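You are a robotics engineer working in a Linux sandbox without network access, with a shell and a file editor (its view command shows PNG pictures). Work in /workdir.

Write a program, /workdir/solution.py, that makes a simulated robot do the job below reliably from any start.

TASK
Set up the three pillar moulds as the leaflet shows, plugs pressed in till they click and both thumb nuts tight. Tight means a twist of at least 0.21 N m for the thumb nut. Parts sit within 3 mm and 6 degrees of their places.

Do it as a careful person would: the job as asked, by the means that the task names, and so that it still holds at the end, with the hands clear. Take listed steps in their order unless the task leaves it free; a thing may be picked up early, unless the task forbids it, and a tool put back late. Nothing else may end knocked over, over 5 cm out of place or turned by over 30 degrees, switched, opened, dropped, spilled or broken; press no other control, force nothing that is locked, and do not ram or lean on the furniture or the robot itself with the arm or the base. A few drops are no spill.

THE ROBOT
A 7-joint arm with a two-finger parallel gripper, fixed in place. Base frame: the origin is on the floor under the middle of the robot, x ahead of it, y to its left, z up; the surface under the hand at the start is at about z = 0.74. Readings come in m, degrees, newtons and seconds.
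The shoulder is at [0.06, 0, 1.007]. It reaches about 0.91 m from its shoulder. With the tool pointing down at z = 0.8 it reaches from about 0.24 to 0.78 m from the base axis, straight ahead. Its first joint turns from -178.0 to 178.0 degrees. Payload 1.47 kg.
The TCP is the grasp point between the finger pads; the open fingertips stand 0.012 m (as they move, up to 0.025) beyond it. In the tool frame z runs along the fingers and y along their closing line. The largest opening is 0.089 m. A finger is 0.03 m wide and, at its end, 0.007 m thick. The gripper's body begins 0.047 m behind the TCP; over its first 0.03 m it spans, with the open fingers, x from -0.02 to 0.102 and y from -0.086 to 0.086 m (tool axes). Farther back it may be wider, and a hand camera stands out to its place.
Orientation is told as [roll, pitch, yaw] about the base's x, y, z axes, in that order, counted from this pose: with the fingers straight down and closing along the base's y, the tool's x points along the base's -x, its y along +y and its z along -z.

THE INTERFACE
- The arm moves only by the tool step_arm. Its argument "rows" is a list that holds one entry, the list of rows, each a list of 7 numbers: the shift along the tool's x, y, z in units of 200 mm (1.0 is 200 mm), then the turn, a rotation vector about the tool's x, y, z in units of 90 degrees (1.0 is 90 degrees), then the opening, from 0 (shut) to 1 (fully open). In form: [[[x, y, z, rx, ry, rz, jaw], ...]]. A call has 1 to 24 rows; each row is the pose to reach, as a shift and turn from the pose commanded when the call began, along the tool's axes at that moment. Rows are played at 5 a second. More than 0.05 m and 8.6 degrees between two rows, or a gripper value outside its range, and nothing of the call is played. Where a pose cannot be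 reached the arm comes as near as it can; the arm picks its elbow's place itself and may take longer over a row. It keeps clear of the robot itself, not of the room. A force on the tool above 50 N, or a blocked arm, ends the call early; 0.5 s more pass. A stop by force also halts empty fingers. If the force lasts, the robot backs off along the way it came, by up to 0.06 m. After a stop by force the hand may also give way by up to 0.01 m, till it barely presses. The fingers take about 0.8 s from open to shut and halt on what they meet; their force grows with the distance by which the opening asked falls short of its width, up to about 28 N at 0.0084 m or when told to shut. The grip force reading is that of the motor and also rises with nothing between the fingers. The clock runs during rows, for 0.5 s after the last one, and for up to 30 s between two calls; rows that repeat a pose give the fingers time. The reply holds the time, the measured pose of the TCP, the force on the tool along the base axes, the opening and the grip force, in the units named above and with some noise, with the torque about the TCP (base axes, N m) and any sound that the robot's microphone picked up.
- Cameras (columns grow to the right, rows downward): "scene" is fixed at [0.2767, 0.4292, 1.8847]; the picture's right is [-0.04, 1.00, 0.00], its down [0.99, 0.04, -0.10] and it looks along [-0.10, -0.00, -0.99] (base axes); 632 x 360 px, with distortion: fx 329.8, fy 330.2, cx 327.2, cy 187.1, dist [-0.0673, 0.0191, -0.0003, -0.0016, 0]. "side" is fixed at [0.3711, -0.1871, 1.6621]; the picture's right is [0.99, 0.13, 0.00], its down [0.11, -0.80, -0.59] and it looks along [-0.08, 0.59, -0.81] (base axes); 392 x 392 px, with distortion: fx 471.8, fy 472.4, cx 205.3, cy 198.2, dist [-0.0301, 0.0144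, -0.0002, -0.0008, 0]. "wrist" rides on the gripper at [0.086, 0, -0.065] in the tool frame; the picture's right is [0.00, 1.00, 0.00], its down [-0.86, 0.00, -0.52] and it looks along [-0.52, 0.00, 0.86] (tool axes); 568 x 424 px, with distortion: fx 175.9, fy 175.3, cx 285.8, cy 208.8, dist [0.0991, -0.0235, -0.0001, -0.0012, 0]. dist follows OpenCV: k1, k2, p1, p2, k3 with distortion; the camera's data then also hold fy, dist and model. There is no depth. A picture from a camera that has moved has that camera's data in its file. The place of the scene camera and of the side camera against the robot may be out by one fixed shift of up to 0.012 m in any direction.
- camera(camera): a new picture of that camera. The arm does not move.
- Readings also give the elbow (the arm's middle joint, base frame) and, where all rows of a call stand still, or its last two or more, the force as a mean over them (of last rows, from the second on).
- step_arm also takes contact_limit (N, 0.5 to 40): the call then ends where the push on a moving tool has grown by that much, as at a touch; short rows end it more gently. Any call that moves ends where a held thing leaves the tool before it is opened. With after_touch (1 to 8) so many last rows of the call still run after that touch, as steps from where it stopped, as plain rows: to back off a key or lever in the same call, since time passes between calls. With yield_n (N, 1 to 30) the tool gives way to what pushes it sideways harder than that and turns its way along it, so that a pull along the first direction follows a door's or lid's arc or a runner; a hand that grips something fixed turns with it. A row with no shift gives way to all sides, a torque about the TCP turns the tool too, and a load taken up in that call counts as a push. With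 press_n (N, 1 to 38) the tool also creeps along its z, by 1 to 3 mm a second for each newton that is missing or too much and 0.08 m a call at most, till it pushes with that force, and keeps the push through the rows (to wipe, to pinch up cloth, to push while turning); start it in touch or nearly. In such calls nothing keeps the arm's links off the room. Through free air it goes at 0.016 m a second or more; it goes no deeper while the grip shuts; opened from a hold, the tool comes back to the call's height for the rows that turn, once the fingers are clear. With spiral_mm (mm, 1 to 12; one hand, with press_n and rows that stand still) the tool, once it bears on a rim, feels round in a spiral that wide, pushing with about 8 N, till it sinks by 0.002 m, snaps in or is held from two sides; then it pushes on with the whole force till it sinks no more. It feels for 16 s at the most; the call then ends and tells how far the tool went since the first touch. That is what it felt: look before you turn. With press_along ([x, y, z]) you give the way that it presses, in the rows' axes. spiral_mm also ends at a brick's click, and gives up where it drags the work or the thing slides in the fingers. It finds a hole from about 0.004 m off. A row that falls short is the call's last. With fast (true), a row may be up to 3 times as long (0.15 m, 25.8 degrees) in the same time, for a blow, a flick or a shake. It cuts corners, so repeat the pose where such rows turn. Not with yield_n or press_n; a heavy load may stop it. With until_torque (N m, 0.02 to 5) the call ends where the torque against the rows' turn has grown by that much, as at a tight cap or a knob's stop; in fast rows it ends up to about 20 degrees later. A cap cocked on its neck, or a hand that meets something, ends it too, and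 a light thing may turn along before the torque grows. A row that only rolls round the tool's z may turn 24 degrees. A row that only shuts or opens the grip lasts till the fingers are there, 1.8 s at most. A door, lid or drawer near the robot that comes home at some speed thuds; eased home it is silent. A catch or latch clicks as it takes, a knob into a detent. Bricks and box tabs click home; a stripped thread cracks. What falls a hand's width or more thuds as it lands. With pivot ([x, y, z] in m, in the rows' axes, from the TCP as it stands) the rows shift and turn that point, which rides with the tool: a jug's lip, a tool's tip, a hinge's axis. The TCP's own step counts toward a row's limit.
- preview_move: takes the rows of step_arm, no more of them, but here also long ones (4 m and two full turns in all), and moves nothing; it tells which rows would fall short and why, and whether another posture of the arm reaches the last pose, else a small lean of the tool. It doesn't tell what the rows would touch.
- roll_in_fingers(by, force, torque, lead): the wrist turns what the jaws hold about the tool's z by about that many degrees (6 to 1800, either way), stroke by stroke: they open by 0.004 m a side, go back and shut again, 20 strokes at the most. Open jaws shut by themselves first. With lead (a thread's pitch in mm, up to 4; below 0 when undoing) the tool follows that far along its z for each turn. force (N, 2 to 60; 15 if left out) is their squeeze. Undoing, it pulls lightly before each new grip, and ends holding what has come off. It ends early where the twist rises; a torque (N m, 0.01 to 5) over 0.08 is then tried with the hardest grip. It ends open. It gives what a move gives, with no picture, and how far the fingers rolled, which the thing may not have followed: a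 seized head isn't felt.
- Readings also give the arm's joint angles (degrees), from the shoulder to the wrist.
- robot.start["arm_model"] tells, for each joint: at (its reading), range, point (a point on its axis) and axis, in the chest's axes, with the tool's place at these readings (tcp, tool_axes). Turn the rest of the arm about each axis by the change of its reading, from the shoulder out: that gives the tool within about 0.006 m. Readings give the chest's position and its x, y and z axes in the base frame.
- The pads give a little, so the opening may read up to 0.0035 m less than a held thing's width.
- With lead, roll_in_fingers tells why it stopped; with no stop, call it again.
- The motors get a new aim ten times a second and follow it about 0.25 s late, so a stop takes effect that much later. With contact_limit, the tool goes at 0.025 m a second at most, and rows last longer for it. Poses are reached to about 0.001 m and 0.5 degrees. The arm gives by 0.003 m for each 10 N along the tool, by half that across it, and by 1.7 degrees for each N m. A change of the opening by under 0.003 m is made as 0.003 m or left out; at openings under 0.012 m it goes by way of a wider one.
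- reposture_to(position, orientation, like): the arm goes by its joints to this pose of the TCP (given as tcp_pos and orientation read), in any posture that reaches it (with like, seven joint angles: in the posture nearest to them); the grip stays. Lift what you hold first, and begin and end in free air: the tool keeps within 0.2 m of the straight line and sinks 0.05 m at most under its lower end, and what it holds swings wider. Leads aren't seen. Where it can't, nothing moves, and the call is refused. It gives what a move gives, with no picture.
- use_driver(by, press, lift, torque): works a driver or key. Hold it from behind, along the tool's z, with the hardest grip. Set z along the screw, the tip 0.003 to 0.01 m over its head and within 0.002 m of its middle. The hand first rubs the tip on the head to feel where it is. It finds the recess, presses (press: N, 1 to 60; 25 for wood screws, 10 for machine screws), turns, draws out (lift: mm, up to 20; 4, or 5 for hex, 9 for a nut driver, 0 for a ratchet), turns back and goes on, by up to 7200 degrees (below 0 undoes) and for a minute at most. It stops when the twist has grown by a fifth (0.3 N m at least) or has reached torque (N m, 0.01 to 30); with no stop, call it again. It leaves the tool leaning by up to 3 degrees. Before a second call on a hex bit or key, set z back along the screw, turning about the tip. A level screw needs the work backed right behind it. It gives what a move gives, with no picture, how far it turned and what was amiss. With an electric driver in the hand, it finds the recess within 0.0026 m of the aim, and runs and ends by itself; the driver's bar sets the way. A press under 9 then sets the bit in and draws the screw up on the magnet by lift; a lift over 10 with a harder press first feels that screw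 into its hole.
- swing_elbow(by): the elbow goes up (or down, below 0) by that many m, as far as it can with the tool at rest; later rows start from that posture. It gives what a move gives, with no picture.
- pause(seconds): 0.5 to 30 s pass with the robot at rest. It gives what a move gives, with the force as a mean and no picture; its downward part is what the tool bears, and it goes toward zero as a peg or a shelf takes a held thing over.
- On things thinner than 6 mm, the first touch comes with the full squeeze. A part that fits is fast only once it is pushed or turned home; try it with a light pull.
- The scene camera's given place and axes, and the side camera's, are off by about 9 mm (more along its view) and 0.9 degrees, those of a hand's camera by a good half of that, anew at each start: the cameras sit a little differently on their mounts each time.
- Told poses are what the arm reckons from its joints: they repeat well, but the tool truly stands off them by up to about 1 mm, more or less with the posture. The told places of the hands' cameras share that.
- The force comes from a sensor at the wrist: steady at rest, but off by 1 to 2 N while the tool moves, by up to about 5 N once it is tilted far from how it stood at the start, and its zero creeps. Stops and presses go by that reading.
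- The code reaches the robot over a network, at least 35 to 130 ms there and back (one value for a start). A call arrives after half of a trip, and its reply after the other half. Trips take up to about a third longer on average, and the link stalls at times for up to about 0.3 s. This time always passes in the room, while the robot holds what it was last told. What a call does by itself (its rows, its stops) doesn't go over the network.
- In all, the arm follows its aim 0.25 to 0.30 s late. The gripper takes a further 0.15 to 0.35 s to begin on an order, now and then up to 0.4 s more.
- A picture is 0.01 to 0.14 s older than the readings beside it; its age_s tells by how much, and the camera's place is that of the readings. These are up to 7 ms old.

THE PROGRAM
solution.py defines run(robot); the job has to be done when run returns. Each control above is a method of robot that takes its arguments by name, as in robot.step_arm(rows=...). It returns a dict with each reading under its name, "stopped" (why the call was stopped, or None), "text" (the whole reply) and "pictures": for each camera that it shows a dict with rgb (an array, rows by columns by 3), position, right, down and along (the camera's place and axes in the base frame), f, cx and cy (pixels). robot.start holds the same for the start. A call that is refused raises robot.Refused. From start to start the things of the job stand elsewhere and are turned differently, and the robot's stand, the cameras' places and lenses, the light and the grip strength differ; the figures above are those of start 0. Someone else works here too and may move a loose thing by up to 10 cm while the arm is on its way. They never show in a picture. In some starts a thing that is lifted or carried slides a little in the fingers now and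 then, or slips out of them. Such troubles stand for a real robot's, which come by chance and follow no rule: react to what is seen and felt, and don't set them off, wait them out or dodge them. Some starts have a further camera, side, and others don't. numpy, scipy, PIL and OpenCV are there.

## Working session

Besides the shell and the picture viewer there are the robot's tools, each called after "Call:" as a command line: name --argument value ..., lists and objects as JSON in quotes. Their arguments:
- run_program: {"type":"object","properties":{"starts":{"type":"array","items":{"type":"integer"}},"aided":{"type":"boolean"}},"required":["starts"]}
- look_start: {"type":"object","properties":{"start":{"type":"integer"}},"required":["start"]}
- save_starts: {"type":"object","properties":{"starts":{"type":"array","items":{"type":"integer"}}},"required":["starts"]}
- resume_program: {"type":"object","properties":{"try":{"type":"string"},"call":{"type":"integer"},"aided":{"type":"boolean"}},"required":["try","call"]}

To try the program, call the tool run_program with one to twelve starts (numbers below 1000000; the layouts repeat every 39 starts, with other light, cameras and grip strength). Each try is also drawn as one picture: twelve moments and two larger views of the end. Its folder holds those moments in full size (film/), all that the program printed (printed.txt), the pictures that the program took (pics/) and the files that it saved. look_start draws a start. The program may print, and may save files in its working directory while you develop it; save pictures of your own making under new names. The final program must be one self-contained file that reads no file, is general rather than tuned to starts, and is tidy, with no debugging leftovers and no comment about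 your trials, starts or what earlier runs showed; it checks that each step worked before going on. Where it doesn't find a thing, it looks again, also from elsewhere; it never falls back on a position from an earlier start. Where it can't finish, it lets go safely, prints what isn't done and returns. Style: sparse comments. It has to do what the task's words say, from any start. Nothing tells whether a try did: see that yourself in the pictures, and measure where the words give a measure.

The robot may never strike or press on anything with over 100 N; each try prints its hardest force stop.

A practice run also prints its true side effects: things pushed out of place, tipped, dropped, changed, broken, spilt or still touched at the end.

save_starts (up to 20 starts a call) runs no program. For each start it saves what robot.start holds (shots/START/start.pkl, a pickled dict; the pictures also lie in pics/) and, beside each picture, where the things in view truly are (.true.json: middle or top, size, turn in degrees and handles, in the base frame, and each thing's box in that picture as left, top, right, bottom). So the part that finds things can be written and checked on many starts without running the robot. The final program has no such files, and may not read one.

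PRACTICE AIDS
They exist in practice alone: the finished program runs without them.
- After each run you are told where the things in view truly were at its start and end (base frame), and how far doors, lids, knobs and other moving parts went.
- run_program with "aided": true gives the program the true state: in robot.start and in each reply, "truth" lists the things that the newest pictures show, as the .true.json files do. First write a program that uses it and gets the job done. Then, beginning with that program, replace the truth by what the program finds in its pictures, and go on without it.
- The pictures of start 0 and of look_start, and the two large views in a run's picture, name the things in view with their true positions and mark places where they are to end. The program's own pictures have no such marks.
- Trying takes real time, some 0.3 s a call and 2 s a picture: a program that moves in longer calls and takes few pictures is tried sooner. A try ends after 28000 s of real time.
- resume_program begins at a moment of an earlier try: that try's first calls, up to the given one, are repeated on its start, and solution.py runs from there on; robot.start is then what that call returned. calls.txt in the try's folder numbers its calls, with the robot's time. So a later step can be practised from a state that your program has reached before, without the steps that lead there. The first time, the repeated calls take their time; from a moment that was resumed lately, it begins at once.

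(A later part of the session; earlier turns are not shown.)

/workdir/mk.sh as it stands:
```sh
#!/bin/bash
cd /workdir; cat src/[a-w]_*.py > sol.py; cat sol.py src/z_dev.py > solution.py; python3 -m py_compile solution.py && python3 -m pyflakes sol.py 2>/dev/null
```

```bash
cd /workdir; cat src/e_*.py; cat src/z_dev.py
```

```text
# ---------------------------------------------------------------- the job

KIT = ([("plug", size) for size in (0, 1, 2)] + [("tube", size) for size in (2, 1, 0)]
       + [("bar", 0)] + [("nut", 0)] * 2 + [("pin", 0)] * 3)
SURE = {"plug": 0.65, "tube": 0.55, "bar": 0.5, "nut": 0.6, "pin": 0.75}
THREAD_LEAD = 1.25
TIGHT = 0.3
ATTEMPTS = 10


class Job:
    def __init__(self, robot):
        self.arm = Arm(robot)
        self.mount = np.zeros(6)
        self.bench = None
        self.held = None            # the move under way, once its part is in the fingers
        self.lost_at = np.zeros(3)  # where the hand was when a part last left it
        self.tight = False

    # ------------------------------------------------------------ looking

    def look(self, margin=3):
        arm = self.arm
        view = View(arm.picture()).locate(arm.frame, self.mount)
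        view.hide_hand(arm.tcp, arm.axes, arm.width, margin)
        view.balance()
        return view

    def find_base(self):
        """A rough frame from all the cameras; the arm steps aside while it hides the base."""
        arm = self.arm
        pictures = arm.robot.start["pictures"]
        for azimuth in (45, 0, -45, 70, 20):
            score, frame = spot_base(map(View, pictures.values()))
            if score > 0.7:
                return frame
            arm.struggle([*(arm.shoulder + 300 * heading(azimuth))[:2], 420, azimuth, 0])
            pictures = {camera: arm.picture(camera) for camera in pictures}
        raise Trouble("the mould base is not in sight")

    def circle_base(self):
        """Pictures of the base from five sides. They correct the rough frame."""
        arm = self.arm
        x, y, z, yaw, tilt = arm.pose
        arm.move([x, min(y, -20), max(z, 330), yaw, tilt])
        side = 1 if arm.posture(arm.pose).twist > 0 else -1
        views = []
        for x, y, z, turn in ((40, -20, 270, 90), (60, -20, 185, 90), (0, -45, 185, 0),
                              (-60, -20, 185, -90), (-40, -20, 270, -90)):
            arm.move([side * x, y, z, 90 + side * turn, 0])
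            views.append(self.look(12))
        score, frame = spot_base(views)
        if score > 1:
            arm.frame = frame
        arm.move(arm.pose + [0, -20, 0, 0, 0])
        return views

    def sweep(self, shift=0.0, height=340.0, margin=3):
        """Pictures of the whole table."""
        arm = self.arm
        views = []
        for x in (np.arange(-450, 451, 150) + shift) * (1 if arm.tcp[0] < 0 else -1):
            tilt = np.interp(norm([x, 20] - arm.shoulder[:2]), [400, 785], [10, 33])
            eye = np.array([x, 75 - 2.5 * tilt - abs(shift) / 2, height])
            pose = np.array([0, 0, 0, bearing(eye - arm.shoulder), tilt])
            pose[:3] = eye - tool_axes(pose) @ CAMERA_IN_TOOL
            while arm.posture(pose).slack < 20:
                pose[:3] -= 5 * heading(pose[3])
            self.travel(pose)
            views.append(self.look(margin))
        return views

    def survey(self, shift):
        """Measures what is fixed. Returns the pictures of the table."""
        arm = self.arm
        arm.unwind(arm.pose)
        views = self.circle_base() + self.sweep(shift, margin=12)
        frame, mount, share = calibrate(views, arm.frame)
        if share < 0.6:
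            raise Trouble("the mould base could not be measured")
        arm.frame, self.mount = frame, mount
        for view in views:
            view.locate(frame, mount).balance()
        leaflet = find_leaflet(views)
        self.bench = Bench(arm, leaflet, find_table(views, leaflet))
        return views[5:]

    def look_round(self, top):
        """Close pictures, from three sides, of a thing that reaches up to this point."""
        marker = Part("nut", at=top - NUT_HEIGHT * UP)
        poses = np.array([raised(hovering(grasp_of(marker, 0, tilt).pose(marker, yaw), marker), lift)
                          for tilt in (-25, -10, 10, 30) for yaw in YAWS[::3] for lift in (0, 40, 100)])
        costs = 0.3 * (abs(poses[:, 4] + 15) + poses[:, 2])
        self.arm.opening = marker.width + PLAY
        views = []
        for _ in range(3):
            for _, k in itertools.islice(self.bench.ranked(marker, marker.width, poses, costs), 1):
                costs = costs + 0.6 * np.maximum(0, 90 - abs(wrap(poses[:, 3] - poses[k, 3])))
                with contextlib.suppress(NoWay):
                    self.travel(poses[k])
                    self.arm.touch(poses[k], 5, 4)
                    views.append(self.look())
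        return views

    def examine(self, part, place):
        """Looks closely how a part rests near that place, and notes it. Tells whether it is there."""
        bench = self.bench
        height = part.height if part.kind == "tube" else min(2 * part.radius, part.height + 10)
        views = self.look_round(np.array([*place[:2], bench.floor(place) + height]))
        place = spot_tipped(part, views, bench.leaflet, around(place, 45), [other.prism for other in bench.parts])
        share, seen = recognise(part, place, bench.floor(place), views)
        if norm((seen.waist - place)[:2]) > 5:
            share, seen = best_fit([(share, seen), recognise(part, seen.waist, bench.floor(seen.waist), views)])
        if share > 0.5:
            bench.parts.append(seen)
        return share > 0.5

    def search(self, part, views):
        """Examines the likeliest places for a part that may have fallen over."""
        bench = self.bench
        taken = [other.prism for other in bench.parts] if part.kind in WOBBLES else bench.solids() + [bench.leaflet.prism]
        for reach in (100, 250, 1000):
            area = np.clip(around(self.lost_at, reach), bench.edges[[0, 0, 2, 2]] + 10, bench.edges[[1, 1, 3, 3]] - 10)
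            place = spot_tipped(part, views, bench.leaflet, area, taken)
            if self.examine(part, place):
                return
            taken.append((*place[:2], 0, 0, 0, 25, 0))

    def note(self, part, views, area):
        """Notes a part if it stands within that area."""
        bench = self.bench
        score, part = spot(part, views, bench.leaflet, area, [other for other in bench.parts if other.kind != "block"])
        if score > SURE[part.kind]:
            bench.parts.append(measure(part, views)[1])

    def note_block(self):
        """The pin block is where the upright pins are."""
        bench = self.bench
        pins = np.array([pin.at for pin in bench.loose("pin") if not pin.tipped])
        blocks = [part for part in bench.parts if part.kind == "block"]
        if len(pins) == 3 or len(pins) and all(beside(pins, block.prism).max() > 0 for block in blocks):
            row = max((a - b for a in pins for b in pins), key=norm)
            block = Part("block", at=pins.mean(0) * [1, 1, 0], yaw=bearing(row), seated=True)
            bench.parts = bench.without(*blocks).plus(block).parts

    def missing(self):
        kit = collections.Counter(KIT)
        kit.subtract((part.kind, part.size) for part in (self.bench.parts if self.bench else []))
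        return [Part(kind, size, PIN_FOOT * (kind == "pin") * UP) for kind, size in kit.elements()]

    def take_stock(self, views):
        """Finds all the parts that are not in place yet, looking again from elsewhere for any that don't show."""
        bench = self.bench
        known, untouched = bench.loose(), not bench.parts
        bench.parts = bench.without(*known).parts
        for part in known:
            if not part.tipped:
                self.note(part, views, around(part.at, 8))
        for elsewhere in ((50, 300), (-50, 370), None):
            known = list(bench.parts)
            for part in self.missing():
                self.note(part, views, bench.edges)
            self.note_block()
            for part in bench.without(*known).loose():
                if part.kind in WOBBLES and not untouched:          # these look the same upside down
                    bench.parts.remove(part)
                    self.examine(part, part.at)
            for part in self.missing():
                if part.kind in RESTS and (not untouched or not elsewhere):
                    self.search(part, views)
            if not self.missing() or not elsewhere:
                return
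            views = self.sweep(*elsewhere)

    def sight(self, part):
        """Corrects the part's place by a new picture."""
        view = self.look()
        share, seen = measure(part, [view])
        if not part.tipped:
            score, spotted = spot(part, [view], self.bench.leaflet, around(part.at, 8))
            other_share, other = measure(spotted, [view])
            if share < max(other_share, 0.5):
                share, seen = best_fit([(share, seen), (other_share + score - 0.5, other)])
        if share < 0.45 or norm(seen.waist - part.waist) > 6:
            raise Trouble(f"the {part} is not where it was")
        part.at, part.yaw = seen.at, seen.yaw

    def in_hand(self):
        return self.held.grasp.holding(self.held.part, self.arm.pose)

    def check_hold(self, directions, guesses):
        """Sees how far the held part sits off its place in the fingers along the first of the directions."""
        part, grasp = self.held.part, self.held.grasp
        if part.kind != "pin" and not part.tipped:
            views, expected = [self.look(1)], self.in_hand()
            share, seen = best_fit(measure(replace(expected, at=expected.at + guess * directions[0]), views, directions, (3, 2))
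                                   for guess in guesses)
            if share > (0.3 if part.kind == "tube" else 0.5):
                grasp.offset = grasp.offset + (seen.waist - expected.waist) @ self.arm.axes * [1, 0, 1]

    def confirm(self, goal):
        """Checks that a part stands where it was put, and notes it."""
        def astray(part):
            return norm(part.at - goal.at) > 6 or part.at[2] - goal.at[2] > 3 and part.kind != "nut"

        bench = self.bench
        bench.parts.append(goal)
        share, seen = measure(goal, [self.look()], [UP, heading(self.arm.pose[3] + 90)], (4, 3, 2))
        if share < 0.4 or astray(seen):
            views = self.look_round(np.array([*goal.at[:2], goal.top]))
            share, seen = best_fit(measure(replace(goal, at=goal.at + rise * UP), views, np.eye(3), (8, 5, 3, 2))
                                   for rise in range(0, 50, 10))
            if share < 0.4:
                bench.parts.remove(goal)
                raise Trouble(f"the {goal} is not where it was put")
            if astray(seen):
                goal.at, goal.seated = seen.at, False

    # ------------------------------------------------------------ moving things

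    def travel(self, goal):
        arm = self.arm
        if not self.bench:
            return arm.move(goal)
        load = (self.in_hand().points - arm.tcp) @ arm.axes if self.held else None
        arm.follow(self.bench.route(arm.pose, goal, arm.opening or arm.width, load))
        arm.lift_elbow()

    def straighten(self):
        arm, pose = self.arm, self.arm.home
        try:
            self.travel(pose)
        except Trouble:
            arm.struggle(np.r_[arm.tcp[:2], pose[2], arm.pose[3:]])
            arm.struggle(np.r_[pose[:3], arm.pose[3:]])
        arm.unwind(pose)

    def reach_down(self, pose, part):
        if self.arm.touch(pose, 5, 4) > 2:
            raise Trouble(f"something is in the way of the hand at the {part}")

    def pick(self, move):
        arm, bench, part, grasp = self.arm, self.bench, move.part, move.grasp
        part.yaw = move.yaw
        arm.opening = min(grasp.width + PLAY, FULL_OPEN)
        bench.failed.append(grasp.pose(part))
        self.travel(bench.above(grasp.pose(part), part))
        self.sight(part)
        self.reach_down(hovering(grasp.pose(part), part), part)
        self.sight(part)
        pose = grasp.pose(part)
        arm.move(raised(pose, arm.tcp[2] - pose[2] - 12))
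        self.reach_down(pose, part)
        arm.grip(0)
        if abs(arm.width - grasp.width) > 2.5:
            raise Trouble(f"the grip missed the {part}")
        bench.failed.pop()
        bench.parts.remove(part)
        grasp.offset = grasp.offset + (pose[:3] - arm.tcp) @ arm.axes * [1, 0, 1]
        self.held = move
        self.check_hold([heading(pose[3]), heading(pose[3] + 90)], (0, -3, 3))

    def carry(self, goal, height):
        """Brings the held part this far over goal. Returns the hand's pose with the part at goal."""
        def there():
            pose = self.held.grasp.pose(goal)
            return raised(pose, max(0, -tip_height(pose, self.held.grasp.width)))

        self.travel(raised(there(), height + 8))
        self.check_hold([-UP, heading(there()[3] + 90)], range(0, 24, 4))
        if self.arm.touch(raised(there(), height), 5, 4) > 2:
            self.arm.move(raised(self.arm.pose, 4))
        return there()

    def let_go(self, goal):
        arm = self.arm
        arm.grip(self.held.grasp.width + PLAY)
        self.held = None
        arm.move(hovering(arm.pose, goal), 20)

    def set_down(self, goal):
        pose = self.carry(goal, 10)
        if self.arm.touch(raised(pose, -6)) > 14:
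            raise Trouble(f"there is no room to set the {goal} down")

    def fit_plug(self, goal):
        arm = self.arm
        pose = self.carry(goal, 15)
        if arm.touch(raised(pose, -3), 4) > 6.5:
            arm.press(30, spiral_mm=4)
        for force in (25, 38, 38):
            if "snap" not in arm.reply.get("heard", ""):
                arm.press(force, 12)
        if "snap" not in arm.reply.get("heard", ""):
            raise Trouble(f"the {goal} does not click")

    def slide_on(self, goal, depth, force):
        arm = self.arm
        pose = self.carry(goal, depth + 8)
        for _ in range(3):
            if arm.touch(np.r_[arm.tcp[:2], pose[2] - 4, pose[3:]]) < 7:
                return
            arm.press(force, spiral_mm=4)
        raise Trouble(f"the {goal} does not go home")

    def fit_tube(self, goal):
        self.slide_on(goal, PLUG_HEIGHT - PLUG_FLANGE, 12)

    def fit_bar(self, goal):
        self.slide_on(goal, POST_TOP - SEAT_Z["bar"], 10)

    def fit_nut(self, goal):
        arm = self.arm
        arm.touch(raised(self.carry(goal, 8), -6))
        arm.press(8, spiral_mm=3)
        goal.at[2] -= 2
        if self.screw(goal, 1700, 15):
            raise Trouble("a nut binds on its post")

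    def screw(self, nut, angle, force):
        """Turns a nut down by that angle, or till it is tight, and tells which."""
        arm = self.arm
        first, last = self.bench.stroke(nut)
        slips = 0
        while angle > 10:
            if arm.opening:
                arm.move(grasp_of(nut).pose(nut, first))
            turned = arm.roll(min(angle, first - last), force, TIGHT, THREAD_LEAD)
            nut.at[2] = max(nut.at[2] - THREAD_LEAD * turned / 360, BAR_TOP)
            angle -= turned
            stop = arm.reply["stopped"] or ""
            slips += "slip" in stop
            if "torque asked" in stop or slips > 3 and float(re.search(r"([\d.]+) N m", stop)[1]) > 0.23:
                return True
            if stop and "slip" not in stop or slips > 6:
                raise Trouble(stop)
        return False

    def tighten(self, nut):
        pose = grasp_of(nut).pose(nut, self.bench.stroke(nut)[0])
        self.arm.opening = nut.width + PLAY
        self.travel(raised(pose, 25))
        self.reach_down(pose, nut)
        if not self.screw(nut, 3000, 40):
            raise Trouble("a nut does not get tight")

    def fit_pin(self, goal):
        """Pecks round till the tip goes into its hole in the bar, or in the block."""
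        arm = self.arm
        depth = (BAR_TOP if goal.seated else BLOCK_HEIGHT) - goal.at[2]
        pose = self.carry(goal, depth + 14)
        ahead, aside = heading(pose[3]), heading(pose[3] + 90)
        offsets = [(1.2 * (i + j % 2 / 2), j) for i in range(-13, 14) for j in range(-3, 4)]
        for forth, side in sorted(offsets, key=lambda offset: np.hypot(offset[0], 2.4 * offset[1])):
            aim = pose + [*(forth * ahead + side * aside), 0, 0]
            arm.move(np.r_[aim[:2], arm.tcp[2], aim[3:]])
            if arm.touch(raised(aim, depth - 8), 1.5, 1) > 2:
                arm.move(raised(arm.pose, 3))
                continue
            upright = pose + [*(side * aside), 0, np.degrees(forth / PIN_LENGTH)]
            arm.touch(raised(upright, depth - 10))
            if arm.touch(raised(upright, max(-3, goal.at[2] + depth + 2 - tip_height(upright, arm.width))), 3, 5) < 35:
                return
            arm.move(raised(aim, depth + 4), 20)
        raise Trouble("a pin does not find its hole")

    def put(self, goal):
        into_place = goal.seated or goal.kind == "pin" and not goal.tipped
        (getattr(self, "fit_" + goal.kind) if into_place else self.set_down)(goal)
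        self.let_go(goal)

    def transfer(self, move):
        goal = move.goal
        self.pick(move)
        self.put(goal)
        if goal.seated or not (goal.tipped or move.part.tipped and goal.kind in WOBBLES):
            self.confirm(goal)
        elif not self.examine(goal, goal.waist):
            raise Trouble(f"the {goal} is not where it was put")

    def step(self):
        bench = self.bench
        if self.arm.wound:
            self.straighten()
        if self.tight or any(part.kind != "pin" for part in bench.loose()):
            return self.transfer(bench.next_move())
        nuts = [part for part in bench.parts if part.kind == "nut"]
        for nut in (nuts[1], nuts[0], nuts[1]):
            self.tighten(nut)
        self.tight = True

    def back_off(self):
        """Puts back what is still in the fingers and lifts the empty hand."""
        arm, move = self.arm, self.held
        with contextlib.suppress(Trouble, arm.robot.Refused):
            if move and abs(arm.width - move.grasp.width) < 3:
                arm.move(raised(arm.pose, 25), 10)
                self.put(move.part)
        if self.held and abs(arm.width - move.grasp.width) < 3:
            arm.touch(raised(arm.pose, -max(self.in_hand().points[:, 2].min(), 0)))
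        if not arm.opening:
            arm.grip(arm.width + PLAY)
        dropped, self.held = self.held, None
        if dropped:
            self.lost_at = arm.tcp
        with contextlib.suppress(Trouble):
            near = dropped and norm((arm.tcp - move.grasp.pose(move.goal)[:3])[:2]) < 10
            arm.move(raised(arm.pose, max(0, 190 - arm.tcp[2])))
            if near and move.goal.seated and move.part.kind != "plug":
                self.confirm(move.goal)

    def work(self):
        self.arm.frame = self.find_base()
        for attempt in range(ATTEMPTS):
            try:
                if self.bench:
                    self.straighten()
                    self.take_stock(self.sweep())
                else:
                    self.take_stock(self.survey(shift=50 * (attempt % 2)))
                while self.bench.loose() and not self.missing():
                    self.step()
                return self.straighten()
            except (Trouble, self.arm.robot.Refused) as trouble:
                print(f"Setback: {trouble}.")
                self.back_off()

    def undone(self):
        loose = self.bench.loose() if self.bench else []
        return ([f"{part} not found" for part in self.missing()] + [f"{part} not fitted" for part in loose]
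                + ["nuts not tight"] * (not self.tight))


def run(robot):
    job = Job(robot)
    try:
        job.work()
    except (Trouble, robot.Refused) as trouble:
        print(f"Stopped: {trouble}.")
    print(f"Not done: {', '.join(job.undone())}." if job.undone() else "Done.")


# ======== development wrapper (not part of the final program)
import pickle, time, traceback, re
np.set_printoptions(precision=1, suppress=True, linewidth=200)
LOG = []; TXT = open('trace.txt', 'w'); JOB = [None]; DEPTH = [0]
def note(*a): print('  ' * DEPTH[0] + ' '.join(str(x) for x in a), file=TXT, flush=True)
def short(x):
    if isinstance(x, Part): return '%s%s%s' % (x, '*' * x.seated, np.round([*x.at, x.yaw] + [x.lean] * bool(x.lean), 1))
    if isinstance(x, Move): return 'M(%s y%.0f turn%.0f slant%.0f c%.0f -> %s)' % (short(x.part), x.yaw, x.grasp.turn, x.grasp.tilt, x.cost, short(x.goal))
    if isinstance(x, (float, np.floating)): return '%.2f' % x
    if isinstance(x, (list, tuple)): return '[%d]' % len(x) if len(x) > 4 or any(isinstance(v, View) for v in x) else '(' + ' '.join(map(short, x)) + ')'
    if isinstance(x, np.ndarray): return str(x) if x.size < 10 else 'arr'
    if isinstance(x, (int, str, bool, np.bool_, type(None))): return str(x)
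    return '_'
class Spy:
    def __init__(s, r): s.r = r; s.start = r.start; s.Refused = r.Refused; s.n = 0
    def __getattr__(s, name):
        def call(**k):
            s.n += 1
            rep = getattr(s.r, name)(**k); job = JOB[0]; arm = job.arm
            keep = {a: b for a, b in rep.items() if a not in ('pictures', 'text')}
            if name == 'camera':
                LOG.append((s.n, 'cam', rep['pictures'], {a: b for a, b in arm.reply.items() if a not in ('pictures', 'text', 'arm_model')}, keep, (arm.frame.origin, arm.frame.yaw, job.mount)))
                tr = [(t['name'], arm.frame.point(np.array(t['centre']) * 1000), t['tilt'], wrap(t['yaw'] - arm.frame.yaw)) for t in rep.get('truth', []) or [] if 'centre' in t and 'tilt' in t]
                tr = sorted(tr, key=lambda t: norm(t[1] - arm.tcp + [0, 0, 25]))[:1] if job.bench else []
                note('#%d cam' % s.n, *['TRUE %s %s rel %s tilt %s yaw %.0f' % (n, p, (p - arm.tcp) @ arm.axes, t, y) for n, p, t, y in tr])
            elif 'tcp_pos' in rep:
                old = arm.reply; arm.reply = rep
                odd = {re.sub('the tool ', '', a)[:24]: b for a, b in keep.items() if a not in ('time_s', 'tcp_pos', 'orientation', 'contact_force', 'wrist_torque', 'grip_width', 'gripper_force', 'joint angles', 'elbow', 'chest position', 'chest axes', 'stopped', 'mean force', 'truth') and not a.startswith(('stopped in row', 'joints allow'))}
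                opts = {a: b for a, b in k.items() if a not in ('rows', 'press_along', 'position', 'orientation', 'like')}
                line = '#%d t%.0f %s %s p%s w%.1f F%s' % (s.n, rep['time_s'], name[:4], opts or '', arm.pose, arm.width, np.array(rep['contact_force']))
                if name != 'step_arm': line += ' T%.2f' % rep['wrist_torque'][2]
                line += ' q%s' % np.round(rep['joint angles']).astype(int)[[0, 2, 4, 6]]
                stop = re.sub('stopped in row |; the commanded.*', '', rep['stopped'] or '').replace('the force on the tool changed by as much as was asked', 'TOUCH')[:110]
                note(('!' if opts or odd or stop or name != 'step_arm' else '.') + line, stop, str(odd)[:260] if odd else '')
                LOG.append((s.n, name, opts, keep)); arm.reply = old
            return rep
        return call
def traced(owner, name, enter=True):
    f = getattr(owner, name) if owner else globals()[name]
    def g(*a, **k):
        if enter: note('>', name, *[short(x) for x in a[1:]]); DEPTH[0] += 1
        try: r = f(*a, **k)
        except Trouble as t:
            if not hasattr(t, 'told'): t.told = 1; note('TROUBLE', t)
            raise
        finally: DEPTH[0] -= enter
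        if not enter: note('=', name, short(r))
        return r
    setattr(owner, name, g) if owner else globals().__setitem__(name, g)
for n in list(vars(Job)):
    if callable(getattr(Job, n)) and n not in ('__init__', 'look', 'work', 'travel', 'in_hand', 'missing', 'step', 'undone', 'note', 'note_block', 'put'): traced(Job, n)
_measure = measure
for n in ('spot', 'measure', 'calibrate', 'find_table', 'spot_tipped'): traced(None, n, False)
_recognise = recognise
def recognise(*a):
    loud = measure; globals()['measure'] = _measure
    try: r = _recognise(*a)
    finally: globals()['measure'] = loud
    note('= recognise', short(r)); return r
_init = Job.__init__
def _new(self, robot): _init(self, robot); JOB[0] = self
Job.__init__ = _new
_run = run
def run(robot):
    t = time.process_time()
    try: _run(Spy(robot))
    except Exception: print(traceback.format_exc()[-700:])
    job = JOB[0]; b = job.bench
    if b: note('leaflet', b.leaflet, 'edges', b.edges, 'shoulder', job.arm.shoulder, 'mount', job.mount)
    pickle.dump((LOG, b and (b.leaflet.at, b.leaflet.yaw, b.edges, None, [vars(p) for p in b.parts])), open('log.pkl', 'wb'))
    print('t %.0f cpu %.0f' % (job.arm.reply['time_s'], time.process_time() - t))
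```

```bash
cd /workdir; ./mk.sh; cat src/x_drop.py; cat tr.sh; grep -h -A1 "> pick" runs/032_start20[5-9]/trace.txt | head -5; grep -h "grip\|w[0-9]" runs/032_start205/trace.txt | head -0; ls runs/032_start205
```

```text
def _work(self):
    self.arm.frame = self.find_base(); self.take_stock(self.survey(0)); arm, bench = self.arm, self.bench
    rng = np.random.default_rng(int(abs(arm.shoulder[0]) * 10))
    used = []; todo = [rng.choice(bench.loose(k)) for k in DROP]
    for part in dict.fromkeys(todo):
        m = next(bench.grasps(part, 20), None)
        if not m: continue
        try:
            if arm.wound: self.straighten()
            self.pick(m)
            G = plane_grid(np.r_[-400:-250:10, 250:400:10], np.arange(-10, 100, 10), 0).reshape(-1, 3)
            room = np.min([beside(G, p) for p in bench.solids() + used] + [bench.leaflet.distance(G)], 0)
            G, room = G[room > 50], room[room > 50]
            P = np.array([[*g[:2], {'pin': 125, 'tube': 100}.get(part.kind, 90), yaw, t] for g in G for yaw in YAWS[::6] for t in (-40, 45)])
            cost = -0.3 * np.minimum(np.repeat(room, len(P) // len(G)), 110) + 8 * rng.random(len(P)) - 0.3 * abs(P[:, 4] - m.grasp.tilt)
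            goal = P[next(bench.ranked(part, part.width, P, cost))[1]]; used.append((*goal[:2], 0, 0, 0, 50, 0))
            self.travel(goal); arm.touch(goal, 3, 4)
            arm.grip(80)
        except Trouble as t: print(t)
        self.held = None; arm.opening = 60; arm.struggle(raised(arm.pose, max(0, 220 - arm.tcp[2])))
    stale = True; stuck = []
    for _ in range(14):
        try:
            if stale:
                self.straighten(); self.take_stock(self.sweep()); stale = False
                print('stock', [(str(p), round(p.lean)) for p in bench.loose() if p.lean], 'missing', [str(p) for p in self.missing()])
            moves = [m for m in (bench.clearing(p) for p in bench.loose() if p.lean and p.kind != 'pin') if m]
            for p in bench.loose('pin'):
                if p.lean and not moves:
                    ok = bench.before('pin').fitting(p); print('pin', round(p.lean), 'fit', ok and round(ok.cost), end='; ')
                    if not ok or ok.cost > 80: moves = [m for m in [bench.clearing(p)] if m]
            if not moves: break
            if arm.wound: self.straighten()
            m = moves[0]; self.transfer(m); print(m.part, round(m.part.lean), '>', round(m.goal.lean), '=', round(bench.parts[-1].lean), end='; ')
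        except Trouble as t:
            print('T', t); self.back_off(); stale = True
    print('end', [(str(p), round(p.lean)) for p in bench.loose() if p.lean], [(t['name'], t['tilt']) for t in {(t['name'], t['size'][0]): t for l in LOG if l[1] == 'cam' for t in l[4].get('truth', []) if 'tilt' in t}.values() if t['tilt'] > 5 and t['name'].split()[-1] in STEPS])
Job.work = _work
Job.undone = lambda self: []
DROP = ('tube', 'pin')
#!/bin/bash
# tr.sh run k before after : context of the k-th TROUBLE
f=runs/$1/trace.txt; n=$(grep -n TROUBLE $f | sed -n "${2:-1}p" | cut -d: -f1); b=$((n-${3:-8})); [ $b -lt 1 ] && b=1
sed -n "$b,$((n+${4:-3}))p" $f | sed 's/^ *//' | cut -c1-${5:-200}
  > pick M(red plug[-185.8   -5.5    0.     0. ] y150 turn0 slant0 c4 -> red plug*[ -5.   0.  12. 135.])
    .#29 t42 step  p[-186.1   -5.3  187.5  149.7    0. ] w48.7 F[ 0.1 -0.1  0.1] q[ 29  46   2 -30]  
--
  > pick M(blue plug[-309.3   -3.1    0.     0. ] y130 turn0 slant0 c6 -> blue plug*[62.  0. 12. 20.])
    .#48 t76 step  p[-309.4   -0.9  186.3  129.7   -0.2] w56.0 F[ 0.2 -0.2  0.1] q[ 42  50 -16  14]  
calls.txt
film
film.png
log.pkl
pics
printed.txt
solution.py
trace.txt
```

Call:
run_program --starts '[217,218,219,220,221,222,223,224,225,226,227,228]' --aided true

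```text
start 217: the program ran to its end; ended at 1003 s after 416 calls; force stops 0; side effects: none; picture: runs/033_start217/film.png
truly, at the start (base frame, m): slim mould tube middle [0.322, 0.513, 0.78], turned 71.0 degrees; wick pin middle [0.545, 0.222, 0.806], turned 153.0 degrees; medium mould tube middle [0.307, 0.359, 0.78], turned 8.0 degrees; wick pin middle [0.58, 0.203, 0.806], turned 153.0 degrees; wide mould tube middle [0.182, 0.746, 0.78], turned -43.0 degrees; wick pin middle [0.616, 0.185, 0.806], turned 153.0 degrees; wick bar middle [0.531, 0.115, 0.747], turned -48.0 degrees; mould plug middle [0.182, 0.502, 0.752], turned -97.0 degrees; mould plug middle [0.039, 0.708, 0.752], turned 11.0 degrees; mould plug middle [0.139, 0.601, 0.752], turned 118.0 degrees; thumb nut middle [0.471, 0.245, 0.747], turned -157.0 degrees; thumb nut middle [0.722, 0.227, 0.747], turned 98.0 degrees; mould leaflet middle [0.448, 0.525, 0.89], turned -44.0 degrees
truly, at the end (base frame, m): slim mould tube middle [0.296, 0.46, 0.805], turned 33.0 degrees; wick pin middle [0.387, 0.369, 0.819], turned 152.0 degrees; medium mould tube middle [0.34, 0.417, 0.805], turned 8.0 degrees; wick pin middle [0.341, 0.417, 0.819], turned 155.0 degrees; wide mould tube middle [0.387, 0.37, 0.805], turned 17.0 degrees; wick pin middle [0.296, 0.46, 0.819], turned 156.0 degrees; wick bar middle [0.344, 0.414, 0.852], turned -45.0 degrees; mould plug middle [0.296, 0.46, 0.765], turned -53.0 degrees; mould plug middle [0.339, 0.417, 0.765], turned 18.0 degrees; mould plug middle [0.387, 0.37, 0.765], turned 15.0 degrees; thumb nut middle [0.264, 0.493, 0.867], turned 88.0 degrees; thumb nut middle [0.422, 0.334, 0.866], turned -145.0 degrees; mould leaflet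 middle [0.448, 0.525, 0.89], turned -44.0 degrees
Done.
t 1003 cpu 41

start 218: the program ran to its end; ended at 986 s after 345 calls; force stops 0; side effects: none; picture: runs/033_start218/film.png
truly, at the start (base frame, m): slim mould tube middle [0.511, 0.321, 0.78], turned 22.0 degrees; wick pin middle [0.521, -0.139, 0.806], turned 84.0 degrees; medium mould tube middle [0.417, 0.136, 0.78], turned 36.0 degrees; wick pin middle [0.517, -0.179, 0.806], turned 84.0 degrees; wide mould tube middle [0.623, 0.492, 0.78], turned 3.0 degrees; wick pin middle [0.512, -0.219, 0.806], turned 84.0 degrees; wick bar middle [0.433, -0.04, 0.747], turned -81.0 degrees; mould plug middle [0.433, 0.414, 0.752], turned 75.0 degrees; mould plug middle [0.611, 0.39, 0.752], turned 13.0 degrees; mould plug middle [0.491, 0.528, 0.752], turned -112.0 degrees; thumb nut middle [0.571, -0.331, 0.747], turned 82.0 degrees; thumb nut middle [0.65, -0.16, 0.747], turned -109.0 degrees; mould leaflet middle [0.629, 0.096, 0.89], turned -93.0 degrees
truly, at the end (base frame, m): slim mould tube middle [0.485, 0.166, 0.805], turned 48.0 degrees; wick pin middle [0.485, 0.038, 0.819], turned 77.0 degrees; medium mould tube middle [0.485, 0.105, 0.805], turned 31.0 degrees; wick pin middle [0.485, 0.105, 0.819], turned 82.0 degrees; wide mould tube middle [0.485, 0.038, 0.805], turned 63.0 degrees; wick pin middle [0.485, 0.166, 0.819], turned 80.0 degrees; wick bar middle [0.485, 0.1, 0.852], turned -90.0 degrees; mould plug middle [0.485, 0.166, 0.765], turned 99.0 degrees; mould plug middle [0.485, 0.105, 0.765], turned -27.0 degrees; mould plug middle [0.485, 0.038, 0.764], turned 127.0 degrees; thumb nut middle [0.485, 0.212, 0.867], turned -129.0 degrees; thumb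 nut middle [0.485, -0.012, 0.866], turned 68.0 degrees; mould leaflet middle [0.629, 0.096, 0.89], turned -93.0 degrees
Done.
t 986 cpu 48

start 219: the program ran to its end; ended at 1130 s after 480 calls; force stops 0; side effects: none; picture: runs/033_start219/film.png
truly, at the start (base frame, m): slim mould tube middle [0.449, 0.339, 0.78], turned 28.0 degrees; wick pin middle [0.375, -0.301, 0.806], turned 95.0 degrees; medium mould tube middle [0.538, 0.216, 0.78], turned -45.0 degrees; wick pin middle [0.379, -0.341, 0.806], turned 95.0 degrees; wide mould tube middle [0.358, 0.372, 0.78], turned 62.0 degrees; wick pin middle [0.382, -0.38, 0.806], turned 95.0 degrees; wick bar middle [0.315, -0.325, 0.747], turned -88.0 degrees; mould plug middle [0.441, 0.01, 0.752], turned 117.0 degrees; mould plug middle [0.425, 0.138, 0.752], turned -25.0 degrees; mould plug middle [0.349, 0.239, 0.752], turned -133.0 degrees; thumb nut middle [0.451, -0.302, 0.747], turned -174.0 degrees; thumb nut middle [0.442, -0.456, 0.747], turned -17.0 degrees; mould leaflet middle [0.533, -0.072, 0.89], turned -90.0 degrees
truly, at the end (base frame, m): slim mould tube middle [0.386, 0.016, 0.805], turned 39.0 degrees; wick pin middle [0.386, -0.113, 0.819], turned 104.0 degrees; medium mould tube middle [0.385, -0.044, 0.805], turned -105.0 degrees; wick pin middle [0.385, -0.044, 0.819], turned 100.0 degrees; wide mould tube middle [0.386, -0.112, 0.805], turned 57.0 degrees; wick pin middle [0.386, 0.016, 0.819], turned 100.0 degrees; wick bar middle [0.386, -0.05, 0.852], turned -90.0 degrees; mould plug middle [0.385, 0.016, 0.765], turned 1.0 degrees; mould plug middle [0.385, -0.045, 0.765], turned -55.0 degrees; mould plug middle [0.385, -0.112, 0.765],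 turned 120.0 degrees; thumb nut middle [0.385, 0.062, 0.867], turned 60.0 degrees; thumb nut middle [0.385, -0.162, 0.866], turned 38.0 degrees; mould leaflet middle [0.533, -0.072, 0.89], turned -90.0 degrees
Done.
t 1130 cpu 56

start 220: the program ran to its end; ended at 1024 s after 386 calls; force stops 0; side effects: none; picture: runs/033_start220/film.png
truly, at the start (base frame, m): slim mould tube middle [0.466, 0.383, 0.78], turned -166.0 degrees; wick pin middle [0.623, 0.262, 0.806], turned 135.0 degrees; medium mould tube middle [0.233, 0.727, 0.78], turned -152.0 degrees; wick pin middle [0.651, 0.234, 0.806], turned 135.0 degrees; wide mould tube middle [0.152, 0.664, 0.78], turned -128.0 degrees; wick pin middle [0.679, 0.205, 0.806], turned 135.0 degrees; wick bar middle [0.403, 0.261, 0.747], turned 144.0 degrees; mould plug middle [0.224, 0.604, 0.752], turned -34.0 degrees; mould plug middle [0.303, 0.664, 0.752], turned 166.0 degrees; mould plug middle [0.197, 0.5, 0.752], turned -129.0 degrees; thumb nut middle [0.656, 0.12, 0.747], turned 131.0 degrees; thumb nut middle [0.612, 0.151, 0.747], turned -73.0 degrees; mould leaflet middle [0.491, 0.491, 0.89], turned -45.0 degrees
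truly, at the end (base frame, m): slim mould tube middle [0.332, 0.425, 0.805], turned -106.0 degrees; wick pin middle [0.375, 0.381, 0.819], turned 141.0 degrees; medium mould tube middle [0.375, 0.382, 0.805], turned -103.0 degrees; wick pin middle [0.332, 0.424, 0.819], turned 135.0 degrees; wide mould tube middle [0.422, 0.335, 0.805], turned -118.0 degrees; wick pin middle [0.423, 0.334, 0.819], turned 136.0 degrees; wick bar middle [0.379, 0.378, 0.852], turned -45.0 degrees; mould plug middle [0.332, 0.425, 0.765], turned 5.0 degrees; mould plug middle [0.375, 0.382, 0.765], turned 81.0 degrees; mould plug middle [0.422, 0.334, 0.764], turned -103.0 degrees; thumb nut middle [0.299, 0.457, 0.867], turned -76.0 degrees; thumb nut middle [0.458, 0.299, 0.866], turned -3.0 degrees; mould leaflet middle [0.491, 0.491, 0.89], turned -45.0 degrees
Done.
t 1024 cpu 48

start 221: the program ran to its end; ended at 916 s after 326 calls; force stops 0; side effects: none; picture: runs/033_start221/film.png
truly, at the start (base frame, m): slim mould tube middle [0.105, 0.628, 0.78], turned 121.0 degrees; wick pin middle [0.531, 0.181, 0.806], turned 143.0 degrees; medium mould tube middle [0.115, 0.491, 0.78], turned -123.0 degrees; wick pin middle [0.563, 0.157, 0.806], turned 143.0 degrees; wide mould tube middle [0.141, 0.723, 0.78], turned 137.0 degrees; wick pin middle [0.595, 0.133, 0.806], turned 143.0 degrees; wick bar middle [0.499, 0.095, 0.747], turned -47.0 degrees; mould plug middle [0.237, 0.64, 0.752], turned -1.0 degrees; mould plug middle [0.192, 0.574, 0.752], turned -99.0 degrees; mould plug middle [0.193, 0.383, 0.752], turned -95.0 degrees; thumb nut middle [0.738, 0.152, 0.747], turned 111.0 degrees; thumb nut middle [0.647, 0.171, 0.747], turned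 78.0 degrees; mould leaflet middle [0.469, 0.421, 0.89], turned -47.0 degrees
truly, at the end (base frame, m): slim mould tube middle [0.297, 0.39, 0.805], turned 141.0 degrees; wick pin middle [0.387, 0.299, 0.819], turned 144.0 degrees; medium mould tube middle [0.34, 0.347, 0.805], turned -159.0 degrees; wick pin middle [0.339, 0.347, 0.819], turned 143.0 degrees; wide mould tube middle [0.387, 0.299, 0.805], turned 157.0 degrees; wick pin middle [0.296, 0.39, 0.819], turned 143.0 degrees; wick bar middle [0.343, 0.344, 0.852], turned -45.0 degrees; mould plug middle [0.296, 0.39, 0.765], turned 20.0 degrees; mould plug middle [0.339, 0.346, 0.765], turned -122.0 degrees; mould plug middle [0.387, 0.299, 0.765], turned 170.0 degrees; thumb nut middle [0.422, 0.264, 0.866], turned -80.0 degrees; thumb nut middle [0.264, 0.422, 0.867], turned 98.0 degrees; mould leaflet middle [0.469, 0.421, 0.89], turned -47.0 degrees
Done.
t 916 cpu 46

start 222: the program ran to its end; ended at 955 s after 336 calls; force stops 0; side effects: none; picture: runs/033_start222/film.png
truly, at the start (base frame, m): slim mould tube middle [0.185, 0.414, 0.78], turned -12.0 degrees; wick pin middle [0.417, 0.28, 0.806], turned 148.0 degrees; medium mould tube middle [0.2, 0.704, 0.78], turned -137.0 degrees; wick pin middle [0.451, 0.258, 0.806], turned 148.0 degrees; wide mould tube middle [0.017, 0.767, 0.78], turned -113.0 degrees; wick pin middle [0.485, 0.237, 0.806], turned 148.0 degrees; wick bar middle [0.461, 0.136, 0.747], turned -46.0 degrees; mould plug middle [0.065, 0.54, 0.752], turned 1.0 degrees; mould plug middle [0.12, 0.6, 0.752], turned -42.0 degrees; mould plug middle [0.085, 0.683, 0.752], turned -109.0 degrees; thumb nut middle [0.298, 0.299, 0.747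], turned -99.0 degrees; thumb nut middle [0.525, 0.153, 0.747], turned 94.0 degrees; mould leaflet middle [0.371, 0.499, 0.89], turned -47.0 degrees
truly, at the end (base frame, m): slim mould tube middle [0.226, 0.461, 0.805], turned 13.0 degrees; wick pin middle [0.316, 0.37, 0.819], turned 143.0 degrees; medium mould tube middle [0.269, 0.418, 0.805], turned -148.0 degrees; wick pin middle [0.269, 0.417, 0.819], turned 144.0 degrees; wide mould tube middle [0.316, 0.37, 0.805], turned -58.0 degrees; wick pin middle [0.227, 0.461, 0.819], turned 115.0 degrees; wick bar middle [0.273, 0.414, 0.852], turned -45.0 degrees; mould plug middle [0.226, 0.46, 0.765], turned 12.0 degrees; mould plug middle [0.269, 0.417, 0.765], turned -42.0 degrees; mould plug middle [0.316, 0.37, 0.764], turned 138.0 degrees; thumb nut middle [0.351, 0.334, 0.866], turned 134.0 degrees; thumb nut middle [0.193, 0.493, 0.867], turned -121.0 degrees; mould leaflet middle [0.371, 0.499, 0.89], turned -47.0 degrees
Done.
t 955 cpu 71

start 223: the program ran to its end; ended at 1354 s after 608 calls; force stops 0; side effects: none; picture: runs/033_start223/film.png
truly, at the start (base frame, m): slim mould tube middle [0.488, -0.167, 0.78], turned -175.0 degrees; wick pin middle [0.476, -0.282, 0.806], turned 67.0 degrees; medium mould tube middle [0.379, 0.328, 0.78], turned -177.0 degrees; wick pin middle [0.461, -0.319, 0.806], turned 67.0 degrees; wide mould tube middle [0.464, 0.324, 0.78], turned -23.0 degrees; wick pin middle [0.445, -0.356, 0.806], turned 67.0 degrees; wick bar middle [0.363, -0.155, 0.747], turned 88.0 degrees; mould plug middle [0.405, 0.159, 0.752], turned -177.0 degrees; mould plug middle [0.473, 0.157, 0.752], turned -132.0 degrees; mould plug middle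 [0.384, 0.435, 0.752], turned -135.0 degrees; thumb nut middle [0.568, -0.326, 0.747], turned -79.0 degrees; thumb nut middle [0.477, -0.456, 0.747], turned 73.0 degrees; mould leaflet middle [0.594, -0.035, 0.89], turned -90.0 degrees; pin block middle [0.462, -0.318, 0.76], turned -113.0 degrees
truly, at the end (base frame, m): slim mould tube middle [0.435, 0.016, 0.805], turned 125.0 degrees; wick pin middle [0.476, -0.282, 0.806], turned 67.0 degrees; medium mould tube middle [0.435, -0.045, 0.805], turned 133.0 degrees; wick pin middle [0.461, -0.319, 0.806], turned 67.0 degrees; wide mould tube middle [0.436, -0.112, 0.805], turned -13.0 degrees; wick pin middle [0.445, -0.356, 0.806], turned 67.0 degrees; wick bar middle [0.436, -0.05, 0.852], turned -90.0 degrees; mould plug middle [0.435, 0.016, 0.765], turned -120.0 degrees; mould plug middle [0.435, -0.045, 0.765], turned -169.0 degrees; mould plug middle [0.435, -0.112, 0.765], turned 96.0 degrees; thumb nut middle [0.388, -0.15, 0.754], turned -168.0 degrees; thumb nut middle [0.435, 0.062, 0.868], turned -37.0 degrees; mould leaflet middle [0.594, -0.035, 0.89], turned -90.0 degrees
truly, parts that move: brown carton right top flap turns from 90 (shut) to 0 (open) degrees: -0 at the start, -0 to -0 on the way, -0 at the end; brown carton back top flap turns from 90 (shut) to 0 (open) degrees: 0 at the start, 0 to 0 on the way, 0 at the end
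Setback: stopped in row 7: the held thing left the tool; the commanded pose is now the measured one.
Setback: the hand finds no room to take and fit a nut.
Setback: the hand finds no room to take and fit a nut.
Setback: the hand finds no room to take and fit a nut.
Setback: the hand finds no room to take and fit a nut.
Not done: nut not found, pin not fitted, pin not fitted, pin not fitted, nuts not tight.
t 1354 cpu 135

start 224: the program ran to its end; ended at 1031 s after 418 calls; force stops 0; side effects: none; picture: runs/033_start224/film.png
truly, at the start (base frame, m): slim mould tube middle [0.235, 0.375, 0.78], turned -32.0 degrees; wick pin middle [0.447, 0.275, 0.806], turned 139.0 degrees; medium mould tube middle [0.029, 0.694, 0.78], turned -113.0 degrees; wick pin middle [0.478, 0.249, 0.806], turned 139.0 degrees; wide mould tube middle [0.111, 0.763, 0.78], turned -18.0 degrees; wick pin middle [0.508, 0.222, 0.806], turned 139.0 degrees; wick bar middle [0.409, 0.184, 0.747], turned -45.0 degrees; mould plug middle [0.14, 0.44, 0.752], turned -48.0 degrees; mould plug middle [0.061, 0.549, 0.752], turned 30.0 degrees; mould plug middle [0.088, 0.638, 0.752], turned 48.0 degrees; thumb nut middle [0.581, 0.188, 0.747], turned -83.0 degrees; thumb nut middle [0.362, 0.403, 0.747], turned 36.0 degrees; mould leaflet middle [0.351, 0.54, 0.89], turned -46.0 degrees
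truly, at the end (base frame, m): slim mould tube middle [0.19, 0.496, 0.805], turned -3.0 degrees; wick pin middle [0.282, 0.405, 0.819], turned 151.0 degrees; medium mould tube middle [0.233, 0.453, 0.805], turned -109.0 degrees; wick pin middle [0.233, 0.453, 0.819], turned 141.0 degrees; wide mould tube middle [0.28, 0.405, 0.805], turned 42.0 degrees; wick pin middle [0.191, 0.495, 0.819], turned 157.0 degrees; wick bar middle [0.238, 0.449, 0.852], turned -45.0 degrees; mould plug middle [0.19, 0.496, 0.765], turned 22.0 degrees; mould plug middle [0.233, 0.453, 0.765], turned 10.0 degrees; mould plug middle [0.281, 0.405, 0.765], turned 124.0 degrees; thumb nut middle [0.158, 0.528, 0.867], turned 170.0 degrees; thumb nut middle [0.316, 0.37, 0.866], turned -89.0 degrees; mould leaflet middle [0.351, 0.54, 0.89], turned -46.0 degrees
Done.
t 1031 cpu 53

start 225: the program ran to its end; ended at 1080 s after 419 calls; force stops 0; side effects: none; picture: runs/033_start225/film.png
truly, at the start (base frame, m): slim mould tube middle [0.269, 0.379, 0.78], turned 124.0 degrees; wick pin middle [0.521, 0.155, 0.806], turned 128.0 degrees; medium mould tube middle [0.316, 0.681, 0.78], turned -44.0 degrees; wick pin middle [0.546, 0.124, 0.806], turned 128.0 degrees; wide mould tube middle [0.084, 0.65, 0.78], turned -100.0 degrees; wick pin middle [0.571, 0.092, 0.806], turned 128.0 degrees; wick bar middle [0.694, 0.035, 0.747], turned 66.0 degrees; mould plug middle [0.17, 0.5, 0.752], turned -163.0 degrees; mould plug middle [0.181, 0.698, 0.752], turned 41.0 degrees; mould plug middle [0.233, 0.563, 0.752], turned -138.0 degrees; thumb nut middle [0.56, 0.278, 0.747], turned 40.0 degrees; thumb nut middle [0.713, 0.194, 0.747], turned -140.0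 degrees; pin block middle [0.546, 0.125, 0.76], turned -52.0 degrees
truly, at the end (base frame, m): slim mould tube middle [0.332, 0.425, 0.805], turned 169.0 degrees; wick pin middle [0.422, 0.335, 0.819], turned 177.0 degrees; medium mould tube middle [0.375, 0.382, 0.805], turned -55.0 degrees; wick pin middle [0.375, 0.383, 0.819], turned 168.0 degrees; wide mould tube middle [0.422, 0.334, 0.805], turned -101.0 degrees; wick pin middle [0.332, 0.425, 0.819], turned 124.0 degrees; wick bar middle [0.379, 0.379, 0.852], turned -45.0 degrees; mould plug middle [0.332, 0.425, 0.765], turned -89.0 degrees; mould plug middle [0.375, 0.382, 0.765], turned 72.0 degrees; mould plug middle [0.422, 0.334, 0.765], turned 121.0 degrees; thumb nut middle [0.299, 0.457, 0.867], turned -71.0 degrees; thumb nut middle [0.458, 0.299, 0.866], turned -84.0 degrees; pin block middle [0.468, 0.211, 0.76], turned -11.0 degrees; mould leaflet middle [0.491, 0.491, 0.89], turned -45.0 degrees
Setback: stopped in row 3: the held thing left the tool; the commanded pose is now the measured one.
Setback: the pin is not where it was.
Done.
t 1080 cpu 51

start 226: the program ran to its end; ended at 939 s after 346 calls; force stops 0; side effects: none; picture: runs/033_start226/film.png
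truly, at the start (base frame, m): slim mould tube middle [0.411, 0.463, 0.78], turned -150.0 degrees; wick pin middle [0.569, -0.113, 0.806], turned 56.0 degrees; medium mould tube middle [0.55, 0.258, 0.78], turned 160.0 degrees; wick pin middle [0.546, -0.146, 0.806], turned 56.0 degrees; wide mould tube middle [0.566, 0.425, 0.78], turned -168.0 degrees; wick pin middle [0.524, -0.179, 0.806], turned 56.0 degrees; wick bar middle [0.443, -0.104, 0.747], turned -81.0 degrees; mould plug middle [0.417, 0.333, 0.752], turned 179.0 degrees; mould plug middle [0.464, 0.54, 0.752], turned 48.0 degrees; mould plug middle [0.605, 0.525, 0.752], turned 177.0 degrees; thumb nut middle [0.589, -0.259, 0.747], turned -142.0 degrees; thumb nut middle [0.559, 0.101, 0.747], turned 112.0 degrees; mould leaflet middle [0.644, 0.15, 0.89], turned -90.0 degrees
truly, at the end (base frame, m): slim mould tube middle [0.485, 0.216, 0.805], turned -155.0 degrees; wick pin middle [0.485, 0.087, 0.819], turned 56.0 degrees; medium mould tube middle [0.485, 0.155, 0.805], turned 99.0 degrees; wick pin middle [0.486, 0.154, 0.819], turned 67.0 degrees; wide mould tube middle [0.485, 0.088, 0.805], turned -177.0 degrees; wick pin middle [0.485, 0.216, 0.819], turned 67.0 degrees; wick bar middle [0.486, 0.149, 0.852], turned -90.0 degrees; mould plug middle [0.485, 0.216, 0.765], turned -145.0 degrees; mould plug middle [0.485, 0.155, 0.765], turned 12.0 degrees; mould plug middle [0.485, 0.088, 0.765], turned 77.0 degrees; thumb nut middle [0.485, 0.038, 0.866], turned -58.0 degrees; thumb nut middle [0.485, 0.262, 0.867], turned -82.0 degrees; mould leaflet middle [0.644, 0.15, 0.89], turned -90.0 degrees
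Done.
t 939 cpu 49

start 227: the program ran to its end; ended at 999 s after 366 calls; force stops 0; side effects: none; picture: runs/033_start227/film.png
truly, at the start (base frame, m): slim mould tube middle [0.409, 0.224, 0.78], turned -102.0 degrees; wick pin middle [0.592, 0.235, 0.806], turned 140.0 degrees; medium mould tube middle [0.287, 0.677, 0.78], turned 114.0 degrees; wick pin middle [0.623, 0.209, 0.806], turned 140.0 degrees; wide mould tube middle [0.226, 0.621, 0.78], turned -8.0 degrees; wick pin middle [0.653, 0.183, 0.806], turned 140.0 degrees; wick bar middle [0.705, 0.041, 0.747], turned 132.0 degrees; mould plug middle [0.14, 0.659, 0.752], turned -169.0 degrees; mould plug middle [0.2, 0.486, 0.752], turned -99.0 degrees; mould plug middle [0.251, 0.395, 0.752], turned 71.0 degrees; thumb nut middle [0.728, 0.109, 0.747], turned -81.0 degrees; thumb nut middle [0.766, 0.189, 0.747], turned 42.0 degrees
truly, at the end (base frame, m): slim mould tube middle [0.367, 0.39, 0.805], turned -52.0 degrees; wick pin middle [0.458, 0.3, 0.819], turned 149.0 degrees; medium mould tube middle [0.41, 0.346, 0.805], turned 52.0 degrees; wick pin middle [0.41, 0.347, 0.819], turned 144.0 degrees; wide mould tube middle [0.457, 0.299, 0.805], turned 6.0 degrees; wick pin middle [0.367, 0.39, 0.819], turned 162.0 degrees; wick bar middle [0.414, 0.343, 0.852], turned -45.0 degrees; mould plug middle [0.367, 0.39, 0.765], turned -144.0 degrees; mould plug middle [0.41, 0.346, 0.765], turned -129.0 degrees; mould plug middle [0.458, 0.299, 0.765], turned -18.0 degrees; thumb nut middle [0.334, 0.422, 0.867], turned 155.0 degrees; thumb nut middle [0.493, 0.264, 0.866], turned -66.0 degrees
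Done.
t 999 cpu 54

start 228: the program ran to its end; ended at 1034 s after 367 calls; force stops 0; side effects: none; picture: runs/033_start228/film.png
truly, at the start (base frame, m): slim mould tube middle [0.252, 0.347, 0.78], turned 41.0 degrees; wick pin middle [0.387, 0.327, 0.806], turned 156.0 degrees; medium mould tube middle [0.139, 0.75, 0.78], turned -159.0 degrees; wick pin middle [0.424, 0.31, 0.806], turned 156.0 degrees; wide mould tube middle [-0.018, 0.756, 0.78], turned 89.0 degrees; wick pin middle [0.46, 0.294, 0.806], turned 156.0 degrees; wick bar middle [0.424, 0.15, 0.747], turned -44.0 degrees; mould plug middle [0.196, 0.575, 0.752], turned 144.0 degrees; mould plug middle [0.099, 0.607, 0.752], turned 42.0 degrees; mould plug middle [0.156, 0.429, 0.752], turned -147.0 degrees; thumb nut middle [0.526, 0.161, 0.747], turned 54.0 degrees; thumb nut middle [0.632, 0.224, 0.747], turned -152.0 degrees; mould leaflet middle [0.348, 0.551, 0.89], turned -45.0 degrees
truly, at the end (base frame, m): slim mould tube middle [0.19, 0.496, 0.805], turned 77.0 degrees; wick pin middle [0.281, 0.405, 0.819], turned 162.0 degrees; medium mould tube middle [0.233, 0.453, 0.805], turned 137.0 degrees; wick pin middle [0.234, 0.452, 0.819], turned 161.0 degrees; wide mould tube middle [0.281, 0.406, 0.805], turned 148.0 degrees; wick pin middle [0.191, 0.495, 0.819], turned 171.0 degrees; wick bar middle [0.238, 0.449, 0.852], turned -45.0 degrees; mould plug middle [0.19, 0.496, 0.765], turned 81.0 degrees; mould plug middle [0.233, 0.453, 0.765], turned 26.0 degrees; mould plug middle [0.281, 0.405, 0.765], turned 90.0 degrees; thumb nut middle [0.158, 0.528, 0.867], turned -46.0 degrees; thumb nut middle [0.316, 0.37, 0.866], turned -85.0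 degrees; mould leaflet middle [0.348, 0.551, 0.89], turned -45.0 degrees
Setback: the yellow plug is not where it was.
Done.
t 1034 cpu 49
```

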